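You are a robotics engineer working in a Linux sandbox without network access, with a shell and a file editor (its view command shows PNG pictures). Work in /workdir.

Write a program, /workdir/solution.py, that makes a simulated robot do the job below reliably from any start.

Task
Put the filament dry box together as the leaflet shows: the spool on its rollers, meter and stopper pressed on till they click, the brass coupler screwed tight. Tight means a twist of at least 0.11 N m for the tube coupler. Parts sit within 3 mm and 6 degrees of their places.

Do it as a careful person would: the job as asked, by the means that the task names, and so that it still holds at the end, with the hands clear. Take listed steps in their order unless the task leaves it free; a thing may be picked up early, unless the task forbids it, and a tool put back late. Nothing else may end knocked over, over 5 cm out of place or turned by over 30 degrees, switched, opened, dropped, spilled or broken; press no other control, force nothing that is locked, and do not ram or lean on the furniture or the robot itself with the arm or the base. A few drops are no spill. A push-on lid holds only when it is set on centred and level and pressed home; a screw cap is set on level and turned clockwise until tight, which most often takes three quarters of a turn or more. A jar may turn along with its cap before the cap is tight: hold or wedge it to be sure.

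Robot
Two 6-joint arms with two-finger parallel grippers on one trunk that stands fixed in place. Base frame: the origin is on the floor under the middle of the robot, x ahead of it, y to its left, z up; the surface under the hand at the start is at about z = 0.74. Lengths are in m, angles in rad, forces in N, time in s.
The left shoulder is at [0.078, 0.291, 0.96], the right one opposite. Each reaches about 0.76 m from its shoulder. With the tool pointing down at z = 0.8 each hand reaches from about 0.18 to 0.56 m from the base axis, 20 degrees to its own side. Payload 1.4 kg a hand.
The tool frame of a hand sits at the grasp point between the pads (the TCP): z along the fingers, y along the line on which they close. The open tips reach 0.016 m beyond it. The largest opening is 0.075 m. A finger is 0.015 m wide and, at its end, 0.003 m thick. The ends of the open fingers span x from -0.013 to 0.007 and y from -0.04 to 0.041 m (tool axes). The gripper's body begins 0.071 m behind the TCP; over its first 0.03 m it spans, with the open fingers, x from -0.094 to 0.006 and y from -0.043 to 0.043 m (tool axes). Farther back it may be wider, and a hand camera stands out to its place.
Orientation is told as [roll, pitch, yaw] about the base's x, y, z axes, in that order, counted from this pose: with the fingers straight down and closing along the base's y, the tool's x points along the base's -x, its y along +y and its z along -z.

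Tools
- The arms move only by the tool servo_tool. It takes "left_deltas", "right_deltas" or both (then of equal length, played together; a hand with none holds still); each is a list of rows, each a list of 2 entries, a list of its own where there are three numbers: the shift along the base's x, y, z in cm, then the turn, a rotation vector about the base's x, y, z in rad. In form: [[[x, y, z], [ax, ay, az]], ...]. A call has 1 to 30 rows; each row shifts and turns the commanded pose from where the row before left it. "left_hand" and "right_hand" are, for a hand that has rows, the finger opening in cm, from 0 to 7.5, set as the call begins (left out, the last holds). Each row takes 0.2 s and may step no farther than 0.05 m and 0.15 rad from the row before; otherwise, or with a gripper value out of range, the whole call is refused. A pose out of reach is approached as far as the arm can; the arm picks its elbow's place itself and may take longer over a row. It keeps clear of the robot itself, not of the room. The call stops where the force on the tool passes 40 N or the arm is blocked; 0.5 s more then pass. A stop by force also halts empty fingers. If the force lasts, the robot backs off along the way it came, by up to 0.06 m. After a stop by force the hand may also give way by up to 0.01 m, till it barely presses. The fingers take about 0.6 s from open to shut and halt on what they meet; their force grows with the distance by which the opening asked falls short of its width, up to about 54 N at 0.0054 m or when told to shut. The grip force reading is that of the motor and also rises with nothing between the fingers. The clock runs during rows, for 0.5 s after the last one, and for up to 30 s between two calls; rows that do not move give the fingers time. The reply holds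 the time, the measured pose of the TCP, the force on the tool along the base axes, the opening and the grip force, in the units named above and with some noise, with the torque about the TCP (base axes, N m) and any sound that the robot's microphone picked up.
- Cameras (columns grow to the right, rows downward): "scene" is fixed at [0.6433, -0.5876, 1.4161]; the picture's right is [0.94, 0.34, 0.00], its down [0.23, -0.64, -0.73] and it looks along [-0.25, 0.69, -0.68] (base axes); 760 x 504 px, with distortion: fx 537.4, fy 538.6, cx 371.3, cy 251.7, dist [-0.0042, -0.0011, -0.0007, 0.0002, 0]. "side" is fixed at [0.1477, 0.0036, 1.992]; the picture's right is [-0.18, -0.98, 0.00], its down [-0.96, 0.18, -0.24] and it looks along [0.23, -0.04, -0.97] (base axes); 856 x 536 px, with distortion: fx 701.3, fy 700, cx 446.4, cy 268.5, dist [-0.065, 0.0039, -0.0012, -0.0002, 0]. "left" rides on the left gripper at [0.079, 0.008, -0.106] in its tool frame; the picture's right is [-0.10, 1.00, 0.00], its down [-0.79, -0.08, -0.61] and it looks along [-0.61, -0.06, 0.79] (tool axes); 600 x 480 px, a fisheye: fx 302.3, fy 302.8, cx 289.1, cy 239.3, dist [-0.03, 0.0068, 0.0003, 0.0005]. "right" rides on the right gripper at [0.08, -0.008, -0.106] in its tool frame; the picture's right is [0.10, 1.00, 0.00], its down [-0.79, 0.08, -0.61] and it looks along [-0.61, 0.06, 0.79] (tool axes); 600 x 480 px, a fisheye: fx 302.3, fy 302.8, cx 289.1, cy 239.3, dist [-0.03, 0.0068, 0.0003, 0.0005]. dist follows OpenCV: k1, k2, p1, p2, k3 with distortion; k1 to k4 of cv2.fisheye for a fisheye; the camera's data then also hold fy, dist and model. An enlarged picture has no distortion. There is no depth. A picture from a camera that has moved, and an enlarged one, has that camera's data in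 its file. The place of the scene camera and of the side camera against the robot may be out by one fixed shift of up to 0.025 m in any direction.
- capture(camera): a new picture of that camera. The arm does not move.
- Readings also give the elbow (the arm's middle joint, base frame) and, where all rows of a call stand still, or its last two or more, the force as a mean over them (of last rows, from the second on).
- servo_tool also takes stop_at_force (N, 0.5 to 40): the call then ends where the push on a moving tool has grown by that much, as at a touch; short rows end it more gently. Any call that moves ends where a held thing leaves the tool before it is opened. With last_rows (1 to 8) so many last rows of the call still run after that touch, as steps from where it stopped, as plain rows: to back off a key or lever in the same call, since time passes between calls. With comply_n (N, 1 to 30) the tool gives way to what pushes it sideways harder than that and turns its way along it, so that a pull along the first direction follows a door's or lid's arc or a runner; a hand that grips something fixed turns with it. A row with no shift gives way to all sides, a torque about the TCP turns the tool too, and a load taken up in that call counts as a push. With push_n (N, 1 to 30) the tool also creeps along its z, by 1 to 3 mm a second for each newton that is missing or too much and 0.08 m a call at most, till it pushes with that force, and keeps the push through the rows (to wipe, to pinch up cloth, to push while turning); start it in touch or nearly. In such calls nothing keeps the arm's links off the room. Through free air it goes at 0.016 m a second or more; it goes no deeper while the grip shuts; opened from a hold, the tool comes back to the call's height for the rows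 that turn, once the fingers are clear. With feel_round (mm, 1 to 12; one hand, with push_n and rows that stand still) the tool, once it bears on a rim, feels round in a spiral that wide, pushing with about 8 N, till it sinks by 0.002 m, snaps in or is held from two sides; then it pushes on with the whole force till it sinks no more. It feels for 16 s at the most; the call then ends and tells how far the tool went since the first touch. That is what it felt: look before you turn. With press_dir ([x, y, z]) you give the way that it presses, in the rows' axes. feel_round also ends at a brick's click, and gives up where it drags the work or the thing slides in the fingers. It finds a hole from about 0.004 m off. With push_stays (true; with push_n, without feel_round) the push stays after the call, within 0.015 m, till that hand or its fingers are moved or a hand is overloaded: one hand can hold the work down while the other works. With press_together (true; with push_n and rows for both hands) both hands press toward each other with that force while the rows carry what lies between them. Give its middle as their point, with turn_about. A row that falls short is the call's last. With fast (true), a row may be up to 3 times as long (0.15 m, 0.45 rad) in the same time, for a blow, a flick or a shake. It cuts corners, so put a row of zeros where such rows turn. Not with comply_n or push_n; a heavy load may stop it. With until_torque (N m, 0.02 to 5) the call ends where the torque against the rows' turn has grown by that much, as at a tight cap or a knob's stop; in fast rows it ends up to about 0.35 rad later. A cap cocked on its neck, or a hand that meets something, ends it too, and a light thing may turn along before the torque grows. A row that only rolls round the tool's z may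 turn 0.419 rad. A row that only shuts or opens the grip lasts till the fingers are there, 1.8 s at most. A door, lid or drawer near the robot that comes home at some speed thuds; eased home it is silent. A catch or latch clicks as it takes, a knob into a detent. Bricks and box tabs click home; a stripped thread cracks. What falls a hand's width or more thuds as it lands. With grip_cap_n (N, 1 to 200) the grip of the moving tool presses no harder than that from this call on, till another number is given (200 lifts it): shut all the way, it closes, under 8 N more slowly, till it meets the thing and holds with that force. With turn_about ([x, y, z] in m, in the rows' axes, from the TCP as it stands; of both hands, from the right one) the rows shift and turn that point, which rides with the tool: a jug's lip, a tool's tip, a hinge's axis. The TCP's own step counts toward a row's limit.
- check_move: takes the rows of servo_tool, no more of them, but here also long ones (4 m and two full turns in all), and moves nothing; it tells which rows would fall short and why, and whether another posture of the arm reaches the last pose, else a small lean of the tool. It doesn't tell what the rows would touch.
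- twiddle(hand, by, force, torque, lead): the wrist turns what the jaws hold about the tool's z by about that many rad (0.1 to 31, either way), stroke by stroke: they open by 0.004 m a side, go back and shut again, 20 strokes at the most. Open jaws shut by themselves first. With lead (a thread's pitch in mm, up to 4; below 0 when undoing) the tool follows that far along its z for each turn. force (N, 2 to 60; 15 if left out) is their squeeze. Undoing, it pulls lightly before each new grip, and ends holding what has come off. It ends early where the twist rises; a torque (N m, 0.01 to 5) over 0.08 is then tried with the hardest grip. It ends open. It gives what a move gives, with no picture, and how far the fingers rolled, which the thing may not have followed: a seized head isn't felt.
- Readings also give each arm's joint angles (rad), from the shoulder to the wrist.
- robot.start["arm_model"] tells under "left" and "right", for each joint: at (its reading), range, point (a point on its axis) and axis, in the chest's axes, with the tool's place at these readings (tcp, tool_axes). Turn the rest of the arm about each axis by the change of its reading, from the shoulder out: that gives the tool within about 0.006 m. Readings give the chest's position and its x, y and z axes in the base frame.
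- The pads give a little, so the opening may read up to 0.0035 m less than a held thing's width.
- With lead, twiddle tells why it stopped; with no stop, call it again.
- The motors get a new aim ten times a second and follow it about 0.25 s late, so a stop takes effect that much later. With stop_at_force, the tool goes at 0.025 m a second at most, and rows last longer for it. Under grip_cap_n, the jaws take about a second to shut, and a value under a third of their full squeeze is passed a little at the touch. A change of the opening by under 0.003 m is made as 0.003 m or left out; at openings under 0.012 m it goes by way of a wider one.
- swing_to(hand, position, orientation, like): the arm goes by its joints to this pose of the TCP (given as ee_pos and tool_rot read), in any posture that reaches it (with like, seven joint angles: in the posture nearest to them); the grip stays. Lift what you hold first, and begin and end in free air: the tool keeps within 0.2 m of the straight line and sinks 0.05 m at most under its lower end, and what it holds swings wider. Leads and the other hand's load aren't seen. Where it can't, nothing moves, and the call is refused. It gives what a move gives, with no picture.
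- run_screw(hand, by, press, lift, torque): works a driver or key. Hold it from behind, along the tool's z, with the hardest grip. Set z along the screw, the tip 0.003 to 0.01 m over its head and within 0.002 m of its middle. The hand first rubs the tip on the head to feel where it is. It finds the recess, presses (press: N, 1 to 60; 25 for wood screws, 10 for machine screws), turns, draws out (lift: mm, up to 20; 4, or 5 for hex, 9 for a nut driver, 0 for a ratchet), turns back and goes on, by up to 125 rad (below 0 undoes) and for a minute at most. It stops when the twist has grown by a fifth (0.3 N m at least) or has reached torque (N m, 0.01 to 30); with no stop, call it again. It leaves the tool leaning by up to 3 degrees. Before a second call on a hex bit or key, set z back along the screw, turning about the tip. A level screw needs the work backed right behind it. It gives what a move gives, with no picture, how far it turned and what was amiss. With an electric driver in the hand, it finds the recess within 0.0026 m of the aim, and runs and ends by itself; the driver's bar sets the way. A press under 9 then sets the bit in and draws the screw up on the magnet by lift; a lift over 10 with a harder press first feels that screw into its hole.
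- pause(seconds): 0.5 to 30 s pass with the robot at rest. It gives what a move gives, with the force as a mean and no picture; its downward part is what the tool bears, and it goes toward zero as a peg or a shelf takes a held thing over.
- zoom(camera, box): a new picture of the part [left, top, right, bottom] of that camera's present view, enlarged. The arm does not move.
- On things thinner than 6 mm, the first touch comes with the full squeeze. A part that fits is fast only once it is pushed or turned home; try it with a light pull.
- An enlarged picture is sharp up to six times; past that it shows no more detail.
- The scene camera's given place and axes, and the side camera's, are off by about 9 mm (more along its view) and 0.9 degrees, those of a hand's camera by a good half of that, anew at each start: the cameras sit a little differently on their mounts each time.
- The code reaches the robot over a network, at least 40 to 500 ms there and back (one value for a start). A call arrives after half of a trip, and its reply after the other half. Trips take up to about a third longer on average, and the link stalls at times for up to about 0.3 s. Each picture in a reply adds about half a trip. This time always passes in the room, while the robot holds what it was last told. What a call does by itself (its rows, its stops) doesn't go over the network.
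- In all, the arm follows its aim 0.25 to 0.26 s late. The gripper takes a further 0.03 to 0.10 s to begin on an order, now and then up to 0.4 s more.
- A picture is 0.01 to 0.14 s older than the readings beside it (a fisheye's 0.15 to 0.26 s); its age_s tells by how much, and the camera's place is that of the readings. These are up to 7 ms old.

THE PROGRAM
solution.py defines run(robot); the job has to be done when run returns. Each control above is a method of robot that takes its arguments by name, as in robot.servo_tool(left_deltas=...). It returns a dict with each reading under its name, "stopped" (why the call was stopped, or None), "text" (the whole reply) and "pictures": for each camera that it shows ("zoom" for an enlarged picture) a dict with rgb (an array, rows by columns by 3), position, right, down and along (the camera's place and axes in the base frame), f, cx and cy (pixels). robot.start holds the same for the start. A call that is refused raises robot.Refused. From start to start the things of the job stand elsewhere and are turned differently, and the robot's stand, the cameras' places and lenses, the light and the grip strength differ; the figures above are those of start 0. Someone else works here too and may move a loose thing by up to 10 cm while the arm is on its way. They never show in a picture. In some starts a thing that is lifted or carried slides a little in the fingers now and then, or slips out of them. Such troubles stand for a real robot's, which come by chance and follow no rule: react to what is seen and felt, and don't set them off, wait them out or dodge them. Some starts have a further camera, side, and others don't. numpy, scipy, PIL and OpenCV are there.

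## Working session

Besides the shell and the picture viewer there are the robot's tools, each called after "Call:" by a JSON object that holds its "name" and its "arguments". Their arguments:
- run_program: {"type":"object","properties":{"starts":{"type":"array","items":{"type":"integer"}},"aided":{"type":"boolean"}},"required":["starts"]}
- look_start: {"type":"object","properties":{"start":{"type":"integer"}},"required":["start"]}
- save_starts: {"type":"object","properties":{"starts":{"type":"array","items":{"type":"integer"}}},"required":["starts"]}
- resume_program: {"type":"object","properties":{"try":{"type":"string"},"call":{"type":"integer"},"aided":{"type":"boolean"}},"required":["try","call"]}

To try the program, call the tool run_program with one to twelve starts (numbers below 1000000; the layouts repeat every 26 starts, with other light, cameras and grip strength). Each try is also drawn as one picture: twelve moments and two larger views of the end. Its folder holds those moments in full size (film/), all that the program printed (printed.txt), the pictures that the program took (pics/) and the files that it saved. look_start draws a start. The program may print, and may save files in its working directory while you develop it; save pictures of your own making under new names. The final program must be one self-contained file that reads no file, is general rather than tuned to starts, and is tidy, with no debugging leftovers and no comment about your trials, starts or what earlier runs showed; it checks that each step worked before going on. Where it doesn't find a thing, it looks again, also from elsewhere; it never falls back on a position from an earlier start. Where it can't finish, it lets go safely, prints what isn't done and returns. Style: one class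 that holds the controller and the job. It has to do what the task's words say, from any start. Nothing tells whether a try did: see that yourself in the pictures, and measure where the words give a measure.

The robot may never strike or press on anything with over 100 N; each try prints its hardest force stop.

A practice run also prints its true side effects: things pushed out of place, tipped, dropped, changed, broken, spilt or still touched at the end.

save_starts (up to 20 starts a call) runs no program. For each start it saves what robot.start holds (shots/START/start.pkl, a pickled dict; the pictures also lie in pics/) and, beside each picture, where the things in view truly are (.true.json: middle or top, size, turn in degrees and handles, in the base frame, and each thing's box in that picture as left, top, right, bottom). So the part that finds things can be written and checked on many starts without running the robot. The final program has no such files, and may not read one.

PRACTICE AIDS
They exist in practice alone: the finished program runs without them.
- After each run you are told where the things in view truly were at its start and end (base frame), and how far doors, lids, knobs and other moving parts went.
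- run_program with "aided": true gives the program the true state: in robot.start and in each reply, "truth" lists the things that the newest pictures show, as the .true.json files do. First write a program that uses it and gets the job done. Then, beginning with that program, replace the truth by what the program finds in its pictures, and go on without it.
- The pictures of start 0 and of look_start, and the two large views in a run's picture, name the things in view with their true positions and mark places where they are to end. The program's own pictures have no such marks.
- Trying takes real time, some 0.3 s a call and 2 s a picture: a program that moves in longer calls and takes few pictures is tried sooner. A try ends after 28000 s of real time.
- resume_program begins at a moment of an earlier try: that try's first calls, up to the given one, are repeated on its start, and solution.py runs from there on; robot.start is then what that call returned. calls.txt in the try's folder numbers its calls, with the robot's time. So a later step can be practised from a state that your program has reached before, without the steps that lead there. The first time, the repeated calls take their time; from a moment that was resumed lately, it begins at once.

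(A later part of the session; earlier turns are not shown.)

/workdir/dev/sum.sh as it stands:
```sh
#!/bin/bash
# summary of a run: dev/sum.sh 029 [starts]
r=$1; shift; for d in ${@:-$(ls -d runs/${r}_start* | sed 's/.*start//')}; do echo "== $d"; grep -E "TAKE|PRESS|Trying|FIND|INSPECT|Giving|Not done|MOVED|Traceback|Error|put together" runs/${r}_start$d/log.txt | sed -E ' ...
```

```bash
cd /workdir; cat bak/sol_drops.py; cat tmp/t_rep.py; cat dev/off.py; cat dev/devjob.py
```

```text
import sys; sys.path.insert(0,'/workdir/dev')
from devjob import *
_gone=harness.is_gone
def gone(thing,*a):
    r=_gone(thing,*a)
    if r: print('    STRAY',thing.name,f'{LAST[0].support:.2f} {LAST[0].seen:.2f}')
    return r
harness.is_gone=gone
class T(Dev):
    """lets every part fall once on its way, to try the recovery"""
    def survey(s):
        super().survey(); s.save('survey'); s.dropped=set(); s.dice=np.random.default_rng(int(s.robot.start['pictures']['left']['rgb'].sum()))
    def drive(s,arm,path,*a,**k):
        t=arm.held
        if t is not None and sys._getframe(1).f_code.co_name=='travel' and t.name not in s.dropped:
            s.dropped.add(t.name); path=np.array(path)
            n=max(2,int(len(path)*s.dice.uniform(.15,.45 if t.name in('hood','spool') else .85)))
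            super().drive(arm,path[:n],*a,**k); s.log('DROP',t.name,mm(centre_of(t)).round()); arm.held=None; arm.load=0.
            super().drive(arm,path[n:n+2] if len(path)>n else path[-1:],**{arm.name+'_hand':min(arm.opening*100+1.5,7.5)})
            raise s.missing(t,'was let fall')
        return super().drive(arm,path,*a,**k)
    def plan(s,thing):
        try: return super().plan(thing)
        except Trouble: s.save('noplan%d'%s.robot.n); raise
    def find(s,thing):
        s.save('find%d'%s.robot.n); super().find(thing)
    def screw(s,arm):
        return True
    @contextlib.contextmanager
    def trying(s):
        with super().trying():
            try: yield
            except ValueError: traceback.print_exc(file=sys.stdout); raise
def run(robot):
    sys.stdout=open('log.txt','w',buffering=1)
    job=T(Tap(robot))
    try: job.run()
    except Exception: traceback.print_exc(file=sys.stdout)
    finally: job.robot.save(); job.save('end'); print('CPU',time.process_time())
import sys,os; sys.path[:0]=['/workdir/dev','/workdir/tmp']
from off import *
os.chdir('/workdir/tmp')
def replay_from(folder,state):
    job=offline(f'{folder}/{state}'); n=job.robot.n; R=Replay(folder)
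    R.files=R.files[sum(len(r.get('pictures') or {}) for _,_,r in R.log[:n] if not isinstance(r,str)):]; R.i=n
    job.robot=Tap(R); job.robot.n=n; job.robot.truth={}; job.reply=[r for _,_,r in R.log[:n] if 'left_ee_pos' in r][-1]; return job
if __name__=='__main__':
  for s,st in(('1','416'),('13','242'),('106','446'),('110','294')):
    job=replay_from('/workdir/runs/039_start'+s,f'state_hood{st}.pkl'); hood=job.things['hood']
    job.settle=lambda *a,**k: (_ for _ in ()).throw(Done('x'))
    try: job.advance(hood)
    except (Done,Trouble) as e: print(e)
    print(mm(centre_of(hood)),job.robot.truth.get('hood'))
"""offline jobs from saved survey states"""
from devjob import *
class NoRobot: n=0; t=0; truth={}; start={}
def offline(s):
    r=NoRobot(); r.truth={}; return Dev.resume(r,f'/workdir/states/{s}.pkl' if not str(s).endswith('pkl') else s)
"""logging subclass + checkpoints"""
from harness import *
import harness, io
class P(pickle.Pickler):
    def persistent_id(s,o):
        if isinstance(o,Record) and 'voxel' in vars(o): return o.name
class U(pickle.Unpickler):
    def persistent_load(s,p): return KINDS[p]
def mm(v): return np.round(np.asarray(v)*1000,1)
_fit=harness.fit; LAST=[None]
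def fit_logged(*a,**k):
    LAST[0]=_fit(*a,**k); return LAST[0]
harness.fit=fit_logged
_cand=harness.candidates
def cand_logged(kind,views,area,levels,things,*a):
    t0=time.process_time(); r=_cand(kind,views,area,levels,things,*a)
    print('    cand',kind.name,len(levels),'levels',f'{time.process_time()-t0:.0f}s',[(round(c.support*100),round(c.score*100),mm(c.pose[:3,3]).round().astype(int).tolist()) for c in r[:3]]); return r
harness.candidates=cand_logged
class Dev(DryBoxJob):
    verbose=1
    def log(s,*a): print(f'[{s.robot.n} {s.robot.t:.0f}s]',*a)
    def save(s,tag):
        d={k:v for k,v in vars(s).items() if k not in('robot','reply','heard','_v','_press')}
        for v in s.views: v.blurs={}
        if tag!='survey': d['views']=[]
        d['_n']=s.robot.n; d['_truth']=s.robot.truth
        P(open(f'state_{tag}.pkl','wb')).dump(d); s.log('checkpoint',tag)
    @classmethod
    def resume(cls,tap,path):
        s=cls.__new__(cls); d=U(open(path,'rb')).load(); tap.n=d.pop('_n'); tap.truth={**d.pop('_truth'),**tap.truth}
        vars(s).update(d); s.robot=tap; s.heard=''; s.reply=tap.start
        for t in s.things.values(): t.fast=getattr(t,'fast',False); t.turned=getattr(t,'turned',0.)
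        for a in s.arms: a.mishaps=getattr(a,'mishaps',[]); a.adrift=getattr(a,'adrift',False)
        return s
    def shot(s,tag,view,items):
        cv2.imwrite(f'o_{s.robot.n:04d}_{tag}.jpg',overlay(view,items)[...,::-1])
    def refit(s,thing,view,*a,**k):
        p=thing.pose; r=super().refit(thing,view,*a,**k); f=LAST[0]
        s.log('  refit',thing.name,f'sup {f.support:.2f} seen {f.seen:.2f} moved',mm(between(p,f.pose)))
        s.shot(thing.name.replace(' ',''),view,[(thing.kind.shape,f.pose)]); return r
    def best_fit(s,*a):
        LAST[0]=r=super().best_fit(*a); return r
    def sight_fingers(s,arm,views):
        r=super().sight_fingers(arm,views); s.log('  fingers',arm.name,f'{r:.2f}',mm(between(arm.reported_mount,arm.mount))); return r
    def orient(s,thing,views):
        p=thing.pose; super().orient(thing,views); a=length(between(p,thing.pose)[3:])/DEG
        if a>1: s.log('  ORIENT',thing.name,f'by {a:.0f} now {np.arccos(np.clip(thing.pose[2,2],-1,1))/DEG:.0f}',[t['tilt'] for t in s.robot.truth.get(thing.name,[])])
    def judge(s,arm,thing):
        r=super().judge(arm,thing); m=s.misfit(thing); s.log('  judge',thing.name,r,mm(m[:2]),f'{m[2]/DEG:.1f}deg',thing.fast,f'{thing.turned:.2f}',s.truth_rel(thing.kind.name)); return r
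    def best_poke(s,thing):
        r=super().best_poke(thing); s.log('PRESS',thing.name,r.arm.name,f'cost {r.cost:.2f} tilt {np.arccos(-r.poke[2,2])/DEG:.0f}'); return r
    def entered(s,thing):
        r=super().entered(thing); m=s.misfit(thing); s.log('  entered',r,mm(m[:2]),f'{m[2]/DEG:.1f}deg',s.truth_rel(thing.kind.name)); return r
    def inspect(s,parts):
        s.log('INSPECT',[p.name for p in parts]); return super().inspect(parts)
    def close_up(s,*a):
        s._v=super().close_up(*a); return s._v
    def check_hold(s,arm):
        g=arm.grasp; super().check_hold(arm); f=LAST[0]
        s.log('  hold',f'open {arm.opening*1000:.1f} sup {f.support:.2f} seen {f.seen:.2f} moved',mm(between(g,arm.grasp)))
        s.shot('hold',s._v,[(arm.held.kind.shape,f.pose)])
    def off(s,arm,frame): return mm(arm.held.pose[:3,3]-frame[:3,3])
    def dip(s,arm,carrier,seat):
        super().dip(arm,carrier,seat); s.log('  dip: off',s.off(arm,carrier.pose@seat),'rim',mm(arm.held.kind.rim))
    def bear_down(s,arm):
        s._press=(true_tool(arm),TIPS)
        try: return super().bear_down(arm)
        finally: s._press=None
    _press=None
    def send(s,arm,*a,**k):
        r=super().send(arm,*a,**k)
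        if s._press:
            T,p=s._press; N=true_tool(arm); s.log('   press',mm(carry(N,p)-carry(T,p)),mm(between(T,N)[3:]),'F',arm.force,'T',mm(arm.torque),'lead',mm(arm.command-arm.joints).round())
        return r
    def drive(s,arm,*a,**k):
        p=true_tool(arm); r=super().drive(arm,*a,**k)
        if sys._getframe(1).f_code.co_name=='screw': s.log('  stroke',len(a[0]),mm(between(p,true_tool(arm))),'F',arm.force,'T',mm(arm.torque),s.tr())
        return r
    def tr(s):
        T=s.robot.truth; return [(T[n][0]['yaw'],T[n][0]['centre'][2]) for n in('coupler','hood') if n in T]
    def install(s,thing):
        if is_home(thing) and not s.lost: return
        super().install(thing); s.log('PLACED',thing.name,s.truth_rel(thing.kind.name))
    def settle(s,arm,goal,point=PAD,*a,**k):
        n=s.robot.n; fl=k.get('fall',a[2] if len(a)>2 else Z)
        def e():
            d=carry(goal,point)-carry(true_tool(arm),point); d[:2]-=fl[:2]/fl[2]*d[2]; return mm(np.r_[d,between(true_tool(arm),goal)[3:]])
        e0=e()
        r=super().settle(arm,goal,point,*a,**k); s.log('  settle',e0[:3],'->',e(),s.robot.n-n,'steps'); return r
    def find(s,thing):
        s.log('FIND',thing.name,mm(thing.pose[:3,3])); super().find(thing); s.log('  found',mm(centre_of(thing)),'z-axis',thing.pose[:3,2].round(2).tolist(),[(t['centre'],t['tilt']) for t in s.robot.truth.get(thing.kind.name,[])])
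    def grasp(s,plan):
        thing=plan.thing; t=thing.pose@plan.grip; s.log('TAKE',thing.name,plan.arm.name,f'cost {plan.cost:.2f} width {plan.width*1000:.0f} tilt {np.arccos(-t[2,2])/DEG:.0f} to {plan.carrier.name}'); super().grasp(plan)
    def lower(s,arm,frame,*a):
        n=s.robot.n; super().lower(arm,frame,*a); s.log('  lower: off',s.off(arm,frame),'F',arm.force,s.robot.n-n,'steps')
    def read(s,reply):
        super().read(reply); s.watch()
        t=reply.get('text','')
        if reply.get('stopped') or 'heard' in t or 'out of reach' in t: s.log('  !!',[l.replace('; the commanded pose is now the measured one','.') for l in t.split('\n') if not l.startswith(('left_','right_','chest','t:','left joints','right joints'))])
    def watch(s):
        old=getattr(s,'_seen',None) or {}; s._seen={k:[np.array(t['centre']) for t in v] for k,v in s.robot.truth.items()}
        busy=[a.held.kind.name for a in s.arms if a.held is not None]; last=getattr(s,'_busy',{}); last.update({b:s.robot.n for b in busy}); s._busy=last
        for k,v in s._seen.items():
            if k in s.things and s.things[k].carrier is not None and k!='hood' or k+' 1' in s.things and s.things[k+' 2'].carrier is not None: continue
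            for p in v:
                if k in old and len(old[k])==len(v) and s.robot.n-last.get(k,-9)>1 and min(length(p-o) for o in old[k])>0.006: s.log('  MOVED',k,'to',mm(p),'from',[mm(o).tolist() for o in old[k]])
    def truth_rel(s,name):
        T=s.robot.truth; b=T['base'][0]; B=standing(np.array(b['centre'])-[0,0,.0145],b['yaw']*DEG)
        return [(mm(carry(inverse(B),t['centre'])).tolist(),t['yaw']-b['yaw'],t['tilt']) for t in T.get(name,[])]
def start(robot,state=None):
    sys.stdout=open('log.txt','w',buffering=1)
    tap=Tap(robot); return Dev.resume(tap,state) if state else Dev(tap)
```

```bash
cd /workdir; W=3000 sh dev/sum.sh 041 0 ; grep -nE "meter" runs/041_start0/log.txt | cut -c1-220 | tail -60
```

```text
== 0
39 stopper R 1.70/31 to board|49 MOVED rolto [ 382. -308.  757.]|!! the stopper was let fall.|53 FIND stopper [ 354.5 -104.9  808.1]|61 rol1 R 0.27/11|!! the rol1 was let fall.|73 FIND rol1 [ 370.7 -287.5  831.5]|81 rol1 R 0.42/11|118 rol2 R 0.46/10|!! the rol2 was let fall.|128 FIND rol2 [475.5 -68.  812.2]|136 rol2 R 1.52/20|!! the rol2 is not where it was.|138 FIND rol2 [487.3 -64.8 769.7]|146 rol2 L 1.00/33|181 car1 R 0.84/29|!! the car1 was let fall.|196 FIND car1 [ 571.5 -106.6  816.7]|204 car1 R 0.56/21|252 car2 R 1.51/50|!! the car2 was let fall.|264 FIND car2 [488.3   0.7 894.2]|275 car2 R 8.04/2 to board|300 car2 R 6.07/30 to board|321 car2 R 0.52/20|361 INSP*|367 spool R 0.20/8|!! the spool was let fall.|379 FIND spool [ 497.7 -203.9  892. ]|387 spool R 0.12/0|422 INSP*|434 hood L 1.52/50|!! the hood was let fall.|446 FIND hood [449.3  83.7 896.1]|464 hood L 4.06/30|!! the hood lies otherwise than it seemed.|468 hood L 4.07/31|534 stopper R 0.26/8|566 PRESS stopper R 5.12/15|580 meter R 0.93/28|!! the meter was let fall.|591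 FIND meter [ 344.  -239.8  872.5]|599 meter R 0.86/21|692 PRESS meter L 7.41/25|713 PRESS meter L 7.43/25|735 PRESS meter L 7.81/25|757 PRESS meter R 7.97/25|779 PRESS meter R 7.91/25|800 PRESS meter L 8.00/25|825 PRESS meter L 8.40/35|844 PRESS meter R 8.46/35|Giving up: the meter could not be fitted.|Not done: meter, coupler.
10:    cand meter 1 levels 2s [(70, 112, [285, -263, 753]), (70, 111, [285, -263, 753]), (61, 99, [285, -263, 753])]
11:[39 106s]   ORIENT meter by 180 now 8 [11]
394:[580 1275s] TAKE meter right cost 0.93 width 41 tilt 28 to hood
395:[582 1282s]   refit meter sup 0.72 seen 0.84 moved [  0.2  -0.3   0.9  50.9 -39.2  10.8]
397:[586 1287s]   refit meter sup 0.73 seen 0.84 moved [-0.3  0.2 -0.4 -0.6  0.1 -0.5]
400:[590 1296s] DROP meter [ 344. -240.  872.]
402:Trying again: the meter was let fall.
404:[591 1297s] FIND meter [ 344.  -239.8  872.5]
405:    cand meter 1 levels 2s [(49, 68, [355, -258, 764]), (49, 68, [355, -258, 764]), (49, 67, [355, -258, 764])]
407:[599 1316s] TAKE meter right cost 0.86 width 41 tilt 21 to hood
408:[601 1321s]   refit meter sup 0.41 seen 0.84 moved [ 0.6 -0.  -1.1  1.6  4.2  1.6]
410:[605 1327s]   refit meter sup 0.39 seen 0.84 moved [-0.4  0.5 -0.7  4.8  7.1 -2.3]
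456:[692 1448s]   refit meter sup 0.35 seen 0.70 moved [ 2.1 -0.9  0.5 14.8 -1.2 -0.8]
457:[692 1448s]   judge meter seated [1.2 1.4] 0.8deg False 0.00 [([-63.0, -0.1, 159.5], 49.0, 180)]
458:[692 1448s] PRESS meter left cost 7.41 tilt 25
460:[696 1464s]   refit meter sup 0.43 seen 0.70 moved [ -0.7   1.    0.  -11.2  -9.5  10.5]
461:[696 1464s]   judge meter seated [1.  1.4] 0.7deg False 0.00 [([-63.0, -0.1, 159.5], 49.0, 180)]
471:[713 1490s]   refit meter sup 0.44 seen 0.70 moved [ 0.1 -0.  -0.  -2.7 -1.6 -3.4]
472:[713 1490s]   judge meter seated [0.9 1.4] 0.7deg False 0.00 [([-63.0, 0.9, 159.5], 49.0, 180)]
473:[713 1490s] PRESS meter left cost 7.43 tilt 25
475:[715 1497s]   refit meter sup 0.35 seen 0.70 moved [  0.9   1.1  -0.5 -11.1   3.   -0.6]
476:[715 1497s]   judge meter seated [1.  0.9] 0.9deg False 0.00 [([-63.0, 0.9, 159.5], 49.0, 180)]
486:[735 1526s]   refit meter sup 0.39 seen 0.70 moved [  0.1  -0.7  -0.5 -11.8  -2.    0.4]
487:[735 1526s]   judge meter seated [0.3 0.4] 1.5deg False 0.00 [([-63.0, 0.9, 159.5], 49.0, 180)]
488:[735 1526s] PRESS meter left cost 7.81 tilt 25
490:[737 1532s]   refit meter sup 0.35 seen 0.70 moved [  1.5  -0.5  -1.3  -0.5 -14.2   0.3]
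491:[737 1532s]   judge meter seated [1.6 0.9] 2.0deg False 0.00 [([-63.0, 0.9, 159.5], 49.0, 180)]
501:[757 1562s]   refit meter sup 0.35 seen 0.70 moved [-0.7  0.   0.4 -0.4  1.2 -5.6]
502:[757 1562s]   judge meter seated [0.9 0.5] 2.0deg False 0.00 [([-62.0, -0.1, 159.5], 49.0, 180)]
503:[757 1562s] PRESS meter right cost 7.97 tilt 25
505:[761 1578s]   refit meter sup 0.28 seen 0.70 moved [-0.1  0.9  0.7  5.3 32.3 -4.2]
506:[761 1578s]   judge meter seated [1.1 0.2] 1.3deg False 0.00 [([-62.0, -0.1, 159.5], 49.0, 180)]
516:[779 1607s]   refit meter sup 0.31 seen 0.70 moved [-0.1 -0.3  0.6 -5.4  6.3  1.2]
517:[779 1607s]   judge meter seated [0.8 0.7] 1.7deg False 0.00 [([-63.0, -0.1, 159.5], 49.0, 180)]
518:[779 1607s] PRESS meter right cost 7.91 tilt 25
520:[781 1612s]   refit meter sup 0.28 seen 0.70 moved [ 0.3  0.  -0.4 13.1 10.8  6.3]
521:[781 1612s]   judge meter seated [1.  0.4] 1.6deg False 0.00 [([-63.0, -0.1, 159.5], 49.0, 180)]
531:[800 1640s]   refit meter sup 0.24 seen 0.70 moved [-0.  -0.   0.1  3.4  0.9  1.2]
532:[800 1640s]   judge meter seated [1.  0.5] 1.6deg False 0.00 [([-63.0, 0.9, 159.5], 49.0, 180)]
533:[800 1640s] PRESS meter left cost 8.00 tilt 25
535:[805 1657s]   refit meter sup 0.38 seen 0.69 moved [-0.  -0.9 -0.9 25.3 -7.1 -2.3]
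536:[805 1657s]   judge meter seated [1.  0.4] 1.4deg False 0.00 [([-63.0, 0.9, 159.5], 49.0, 180)]
546:[825 1688s]   refit meter sup 0.40 seen 0.70 moved [-0.  -0.1 -0.2  0.4 -1.3  0.9]
547:[825 1688s]   judge meter seated [1.1 0.6] 1.4deg False 0.00 [([-63.0, 0.9, 159.5], 48.0, 180)]
548:[825 1688s] PRESS meter left cost 8.40 tilt 35
550:[827 1693s]   refit meter sup 0.44 seen 0.73 moved [ -0.6   1.1   1.  -33.5 -27.8   0.2]
551:[827 1693s]   judge meter seated [0.6 0.4] 1.1deg False 0.00 [([-63.0, 0.9, 159.5], 48.0, 180)]
561:[844 1721s]   refit meter sup 0.47 seen 0.73 moved [-0.1  0.5  0.8 -6.1 -5.6  0.6]
562:[844 1721s]   judge meter seated [1.  1.2] 1.6deg False 0.00 [([-62.0, -0.2, 159.5], 49.0, 180)]
563:[844 1721s] PRESS meter right cost 8.46 tilt 35
565:[850 1740s]   refit meter sup 0.32 seen 0.68 moved [ 0.3 -0.7 -0.4  2.4 24.9 -3.5]
566:[850 1740s]   judge meter seated [0.6 0.8] 1.2deg False 0.00 [([-62.0, -0.2, 159.5], 49.0, 180)]
576:[867 1768s]   refit meter sup 0.31 seen 0.68 moved [-0.2  0.  -0.  -1.  -5.9  1.4]
577:[867 1768s]   judge meter seated [0.4 0.7] 1.2deg False 0.00 [([-63.0, -0.2, 159.5], 49.0, 180)]
578:Giving up: the meter could not be fitted.
579:Not done: meter, coupler.
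```

```bash
cd /workdir; cat src/c_models.py | sed -n 1,90p; for s in 5 9 3 18 23; do echo "=== $s"; grep -nE "DROP|FIND|found|cand |STRAY|Trying|Giving|checkpoint" runs/041_start$s/log.txt | cut -c1-200 | tail -22; done
```

```text
# ---------------------------------------------------------------- the kit and the gripper (mm)

def base_solids():
    solids = [("teal", slab(102, 48, 6, (0, 7)))]
    for s in (-1, 1):
        for x0, x1, c0, c1 in ((-95, -39.4, 2, 1.5), (-32.6, 32.6, 1.5, 1.5), (39.4, 95, 1.5, 2)):
            solids.append(("teal", np.r_[block((x0, x1), (s * 31, s * 40), (1, 25)),
                                         block((x0 + c0, x1 - c1), (s * 31, s * 38), (28.8,))]))
        solids += [("teal", block((-95, 95), (s * 31, s * 40), (1, 19))),
                   ("teal", block((-95, 95), (s * 38, s * 40), (1, 24.9))),
                   ("teal", block((s * 62, s * 65.5), (-31, 31), (1, 23.7))),
                   ("teal", block((s * 90.5, s * 94), (-31, 31), (1, 23.7)))]
        solids += [("teal", block((e * 62, e * 94), (s * 26.5, s * 31), (1, 23.7))) for e in (-1, 1)]
    return solids


def hood_shape(teal):
    solids = [(teal, slab(99, 44, 4, (140.3, 143))),
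              (teal, np.r_[slab(21.8, 6.8, 2, (142, 165)), slab(20.3, 5.3, 1, (166.8,))]),
              ("white", lathe([(4.9, 143), (4.9, 150.2), (3.9, 151.2)], (46, -22), 20)),
              ("brass", lathe([(5, 143), (5, 150), (4, 151)], (76, 16), 20))]
    ring = lathe([(20.8, 142), (20.8, 149.3), (24.3, 142), (24.3, 149.3)], (-62, 0), 24).reshape(4, 24, 3)
    solids += [(teal, np.r_[ring[:, k - 1], ring[:, k]]) for k in range(24)]
    for s in (-1, 1):
        solids += [(teal, block((-98.6, 98.6), (s * 41.2, s * 44), (0, 6))),
                   (teal, block((s * 96.3, s * 98.7), (-43.9, 43.9), (0, 6)))]
    return shape(*solids)


def both_ends(*solids):
    return [(paint, points * [1, 1, s]) for paint, points in solids for s in (-1, 1)]


def basket_shape():
    rim = [slab(145 - inset, 115 - inset, 20 - inset, (0,)) for inset in (0, 4.5)]
    order = np.argsort(np.arctan2(rim[0][:, 1], rim[0][:, 0]))
    outer, inner = rim[0][order], rim[1][order]
    walls = [np.array([outer[k - 1], outer[k], inner[k - 1], inner[k]]) for k in range(len(order))]
    return shape(*[("paper", np.r_[wall, wall + Z * 60]) for wall in walls])


SPOOL = [("purple", lathe([(53.7, -19.5), (53.7, 19.5)], sides=48)),
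         *both_ends(("card", lathe([(60, 19.5), (60, 22)], sides=48)), ("black", lathe([(16, 0), (16, 22.05)], sides=24)))]
CARTRIDGE = [("grey", np.r_[slab(11, 25, 2, (-27.8, 27.8)), slab(9.8, 23.8, 1, (-29, 29))]),
             ("granule", block((-11.05, 11.05), (-21.4, 21.4), (-22.1, 22.1))),
             ("granule", block((-7.25, 7.25), (-25.05, 25.05), (-22.1, 22.1)))]
LEAFLET_SLANT = 30 * DEG
SHAPES = {
    "leaflet": shape(("paper", carry(spin(Y * LEAFLET_SLANT), block((0, 3), (-210, 210), (1, 297))))),
    "basket": basket_shape(),
    "board": shape(("pale", slab(285, 150, 8, (0, 6))), ("grey", block((147, 243), (-110, -42), (5, 8.5))),
                   *[("grey", np.r_[block((156, 244), (50, 110), (5, 9)), block(end, (50, 110), (21,))])
                     for end in ((156, 159), (241, 244))]),
    "base": shape(*base_solids()),
    "loaded base": shape(*base_solids(), *[(paint, points[:, [0, 2, 1]] + Z * 79) for paint, points in SPOOL],
                         *[(paint, points + [x, 0, 36.5]) for paint, points in CARTRIDGE for x in (-78, 78)]),
    "hood": hood_shape("teal"),
    "fallen hood": hood_shape("green"),
    "roller": shape(("white", lathe([(8, -25), (8, 25)], sides=24)),
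                    *both_ends(("white", lathe([(8, 24), (10.5, 26.5), (10.5, 29.6)], sides=24)),
                               ("any", lathe([(2.3, 27), (2.3, 36.5)], sides=16)))),
    "spool": shape(*SPOOL),
    "cartridge": shape(*CARTRIDGE),
    "meter": shape(("black", lathe([(20.35, -8), (20.35, 7), (19.35, 8)])),
                   ("display", block((-15.1, 15.1), (-8.75, 8.75), (0, 8.05)))),
    "stopper": shape(("red", lathe([(8.5, -7.7), (8.5, 6.2), (7, 7.7)])), ("any", lathe([(5.2, -7.75), (5.2, 0)], sides=24))),
    "coupler": shape(("brass", lathe([(10.7, -9), (10.7, 3)])), ("blue", lathe([(6, 3), (6, 7.5)])),
                     ("blue", lathe([(7, 7), (7, 9)])), ("any", lathe([(2, 8), (2, 9.02)], sides=24))),
}
FINGER_SECTIONS = ((16, -4.1, 5.3, -0.3, 2), (14.5, -5.5, 6.5, -0.35, 2.5), (-13, -30, 6.8, 0.66, 7.5),
                   (-53.7, -66.1, 6.6, 3.25, 24.8))      # z, back x, front x, inner y, outer y
PALM = shape(("finger", block((-96, 9), (-70, 70), (-85, -50))), ("finger", lathe([(30, -200), (30, -80)], (-44, 0), 12)))
STAND = shape(("finger", block((-100, 162), (-420, 420), (790, 857))))


@functools.lru_cache
def fingers_shape(opening):
    half = opening / 2 / MM
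    solids = []
    for s in (-1, 1):
        cuts = [block((back, front), (s * (half + inner), s * (half + outer)), (z,))
                for z, back, front, inner, outer in FINGER_SECTIONS]
        solids += [("finger", np.concatenate(cuts[:3])), ("finger", np.concatenate(cuts[2:]))]
    return shape(*solids)

=== 5
241:    cand cartridge 1 levels 2s [(7, 27, [313, -245, 767]), (9, 26, [315, -258, 765]), (7, 26, [313, -241, 763])]
242:    cand cartridge 13 levels 7s [(7, 27, [313, -245, 767]), (8, 27, [403, -305, 888]), (7, 26, [285, -374, 861])]
243:    STRAY hood 0.27 1.61
244:    cand cartridge 1 levels 3s [(18, 37, [460, -172, 770]), (17, 36, [460, -189, 765]), (9, 35, [446, -170, 770])]
245:    cand cartridge 13 levels 9s [(15, 38, [447, -192, 776]), (9, 35, [446, -170, 770]), (10, 33, [457, -299, 871])]
246:    cand cartridge 1 levels 6s [(15, 37, [460, -178, 777]), (14, 37, [460, -171, 778]), (9, 35, [446, -167, 768])]
247:    cand cartridge 18 levels 33s [(16, 39, [360, 18, 814]), (9, 35, [446, -167, 768]), (10, 34, [354, -582, 859])]
248:[601 1860s]   found [359.9  17.8 813.6] z-axis [0.47, 0.05, 0.88] [([0.378, 0.017, 0.783], 0), ([0.51, -0.05, 0.771], 90)]
251:Trying again: the cartridge 2 is not where it was.
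252:[603 1896s] checkpoint find603
253:[603 1896s] FIND cartridge 2 [359.9  17.8 813.6]
254:    STRAY hood 0.27 0.91
255:    cand cartridge 1 levels 3s [(7, 37, [319, -131, 759]), (9, 35, [325, -128, 764]), (9, 34, [456, -124, 765])]
256:    cand cartridge 8 levels 5s [(7, 37, [319, -131, 759]), (9, 35, [325, -128, 764]), (8, 35, [449, -119, 774])]
257:    STRAY hood 0.24 1.68
258:    cand cartridge 1 levels 3s [(6, 38, [323, -131, 762]), (5, 37, [451, -151, 764]), (9, 37, [324, -130, 760])]
259:    cand cartridge 13 levels 8s [(6, 38, [323, -131, 762]), (5, 37, [451, -151, 764]), (9, 37, [324, -130, 760])]
260:    cand cartridge 1 levels 6s [(7, 37, [451, -163, 765]), (9, 37, [458, -151, 774]), (6, 35, [424, 307, 770])]
261:    cand cartridge 18 levels 28s [(7, 37, [451, -163, 765]), (9, 37, [458, -151, 774]), (10, 36, [438, 286, 783])]
262:Trying again: the cartridge 2 was not found.
263:Giving up: the cartridge 2 could not be fitted.
265:[646 2062s] checkpoint end
=== 9
260:    STRAY hood 0.12 0.36
261:    cand cartridge 1 levels 3s [(11, 34, [389, 408, 770]), (10, 33, [389, 408, 770]), (7, 32, [364, 402, 768])]
262:    cand cartridge 1 levels 3s [(11, 34, [389, 408, 770]), (10, 33, [389, 408, 770]), (7, 32, [364, 402, 768])]
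263:    STRAY hood 0.24 1.67
264:    cand cartridge 1 levels 6s [(8, 35, [558, -171, 771]), (11, 33, [671, -33, 765]), (8, 33, [557, -170, 772])]
265:    cand cartridge 12 levels 20s [(8, 35, [558, -171, 771]), (11, 33, [671, -33, 765]), (8, 33, [557, -170, 772])]
266:Trying again: the cartridge 2 was not found.
267:[613 2018s] checkpoint find613
268:[613 2018s] FIND cartridge 2 [369.3 459.8 770.9]
269:    STRAY hood 0.14 0.77
270:    cand cartridge 1 levels 3s [(8, 35, [387, 408, 766]), (9, 35, [388, 407, 765]), (9, 33, [374, 401, 766])]
271:    cand cartridge 1 levels 2s [(8, 35, [387, 408, 766]), (9, 35, [388, 407, 765]), (9, 33, [374, 401, 766])]
272:    STRAY hood 0.27 1.93
273:    cand cartridge 1 levels 3s [(8, 36, [386, 408, 765]), (9, 36, [387, 407, 765]), (8, 34, [384, 450, 768])]
274:    cand cartridge 1 levels 3s [(8, 36, [386, 408, 765]), (9, 36, [387, 407, 765]), (8, 34, [384, 450, 768])]
275:    STRAY hood 0.27 1.98
276:    STRAY coupler 0.29 3.08
277:    cand cartridge 1 levels 5s [(9, 35, [386, 405, 765]), (7, 33, [386, 404, 766]), (11, 33, [570, -164, 766])]
278:    cand cartridge 12 levels 17s [(9, 35, [386, 405, 765]), (7, 33, [386, 404, 766]), (11, 33, [570, -164, 766])]
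279:Trying again: the cartridge 2 was not found.
280:Giving up: the cartridge 2 could not be fitted.
282:[662 2216s] checkpoint end
=== 3
312:    STRAY hood 0.18 0.37
313:    cand cartridge 1 levels 3s [(13, 35, [495, -170, 781]), (10, 34, [496, -192, 778]), (11, 33, [359, -117, 748])]
314:    cand cartridge 13 levels 10s [(10, 34, [496, -192, 778]), (11, 33, [359, -117, 748]), (8, 31, [373, -124, 760])]
315:    STRAY coupler 0.22 2.88
316:    cand cartridge 1 levels 6s [(15, 39, [366, -712, 774]), (12, 36, [298, -716, 770]), (12, 36, [341, -711, 775])]
317:    cand coupler 1 levels 4s [(30, 51, [383, 305, 753]), (27, 47, [382, 305, 754]), (21, 44, [384, 305, 752])]
318:    cand coupler 18 levels 10s [(30, 51, [383, 305, 753]), (27, 47, [382, 305, 754]), (21, 44, [384, 305, 752])]
319:[611 1852s]   found [ 366.  -712.5  773.7] z-axis [0.01, -0.2, 0.98] [([0.426, 0.073, 0.783], 0), ([0.478, 0.069, 0.765], 90)]
322:Trying again: the cartridge 2 is not where it was.
323:[614 1885s] checkpoint find614
324:[614 1885s] FIND cartridge 2 [ 366.  -712.5  773.7]
325:    cand cartridge 1 levels 2s [(1, 15, [502, -722, 774]), (1, 14, [488, -722, 771]), (3, 14, [458, -720, 768])]
326:    cand cartridge 7 levels 4s [(11, 32, [366, -606, 831]), (12, 30, [336, -580, 792]), (8, 29, [374, -624, 795])]
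327:    cand cartridge 1 levels 3s [(8, 26, [325, -477, 773]), (7, 25, [601, -725, 768]), (7, 25, [608, -721, 770])]
328:    cand cartridge 7 levels 5s [(11, 32, [385, -622, 781]), (10, 32, [308, -478, 827]), (8, 29, [311, -473, 830])]
329:    STRAY spool 0.20 2.35
330:    STRAY coupler 0.24 2.95
331:    cand cartridge 1 levels 5s [(10, 34, [495, -178, 761]), (8, 34, [495, -175, 767]), (12, 33, [618, 141, 760])]
332:    cand cartridge 18 levels 23s [(8, 37, [291, -409, 865]), (9, 37, [194, -496, 939]), (9, 35, [302, -431, 840])]
333:Trying again: the cartridge 2 was not found.
334:Giving up: the cartridge 2 could not be fitted.
336:[657 2041s] checkpoint end
=== 18
212:    cand cartridge 1 levels 2s [(49, 82, [288, 72, 761]), (50, 71, [288, 72, 761]), (50, 71, [287, 72, 762])]
213:    cand hood 1 levels 4s [(14, 29, [410, 40, 743]), (7, 25, [388, 30, 748]), (6, 24, [408, 4, 745])]
214:    cand hood 4 levels 4s [(14, 29, [410, 40, 743]), (7, 25, [388, 30, 748]), (6, 24, [408, 4, 745])]
215:    cand spool 1 levels 3s [(17, 26, [184, -34, 803]), (9, 19, [186, 124, 806]), (8, 19, [182, 46, 805])]
216:    cand spool 11 levels 5s [(17, 26, [184, -34, 803]), (13, 21, [231, -40, 865]), (9, 19, [186, 124, 806])]
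217:[279 740s]   found [287.6  72.2 761.1] z-axis [-0.01, 1.0, 0.01] [([0.282, 0.071, 0.761], 91), ([0.325, 0.036, 0.783], 0)]
218:[279 740s] checkpoint noplan279
219:Trying again: the cartridge 2 can't be grasped as it seems to lie.
220:[279 740s] checkpoint find279
221:[279 740s] FIND cartridge 2 [287.6  72.2 761.1]
222:    cand cartridge 1 levels 3s [(46, 75, [287, 72, 762]), (48, 67, [287, 72, 762]), (49, 66, [287, 72, 762])]
223:[287 782s]   found [287.1  72.3 761.6] z-axis [-0.01, 1.0, 0.01] [([0.282, 0.071, 0.761], 91), ([0.325, 0.036, 0.783], 0)]
224:[287 782s] checkpoint noplan287
225:Trying again: the cartridge 2 can't be grasped as it seems to lie.
226:[287 782s] checkpoint find287
227:[287 782s] FIND cartridge 2 [287.1  72.3 761.6]
228:    cand cartridge 1 levels 3s [(38, 69, [287, 72, 762]), (37, 57, [287, 71, 762]), (36, 55, [287, 71, 762])]
229:[295 823s]   found [287.4  72.  761.9] z-axis [-0.01, 1.0, 0.01] [([0.282, 0.071, 0.761], 91), ([0.325, 0.036, 0.783], 0)]
230:[295 823s] checkpoint noplan295
231:Trying again: the cartridge 2 can't be grasped as it seems to lie.
232:Giving up: the cartridge 2 could not be fitted.
234:[297 859s] checkpoint end
=== 23
193:    cand meter 1 levels 5s [(15, 30, [257, -59, 764]), (14, 28, [257, -60, 763]), (14, 25, [257, -60, 763])]
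194:    cand meter 7 levels 6s [(21, 31, [256, -67, 783]), (15, 30, [257, -59, 764]), (14, 28, [257, -60, 763])]
195:Trying again: the meter was not found.
196:[499 1479s] checkpoint find499
197:[499 1479s] FIND meter [258.1 -60.4 814.5]
198:    STRAY hood 0.19 1.31
199:    STRAY spool 0.28 1.46
200:    cand meter 1 levels 2s [(15, 31, [259, -60, 762]), (15, 30, [259, -61, 765]), (13, 26, [256, -62, 768])]
201:    cand meter 7 levels 3s [(15, 31, [259, -60, 762]), (15, 30, [259, -61, 765]), (16, 29, [259, -63, 770])]
202:    STRAY hood 0.22 1.82
203:    STRAY spool 0.24 1.69
204:    STRAY cartridge 1 0.27 2.16
205:    cand meter 1 levels 3s [(15, 31, [259, -63, 769]), (15, 29, [259, -63, 769]), (15, 26, [259, -63, 769])]
206:    cand meter 7 levels 4s [(15, 31, [259, -63, 769]), (15, 29, [259, -63, 769]), (15, 26, [259, -63, 769])]
207:    STRAY hood 0.23 1.59
208:    STRAY spool 0.19 1.79
209:    STRAY cartridge 1 0.23 2.48
210:    cand meter 1 levels 4s [(15, 31, [259, -59, 760]), (20, 29, [206, 111, 754]), (15, 29, [206, 111, 756])]
211:    cand meter 7 levels 6s [(15, 31, [259, -59, 760]), (15, 29, [206, 111, 756]), (15, 28, [259, -59, 760])]
212:Trying again: the meter was not found.
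213:Giving up: the cartridge 1 could not be fitted.
215:[546 1661s] checkpoint end
```

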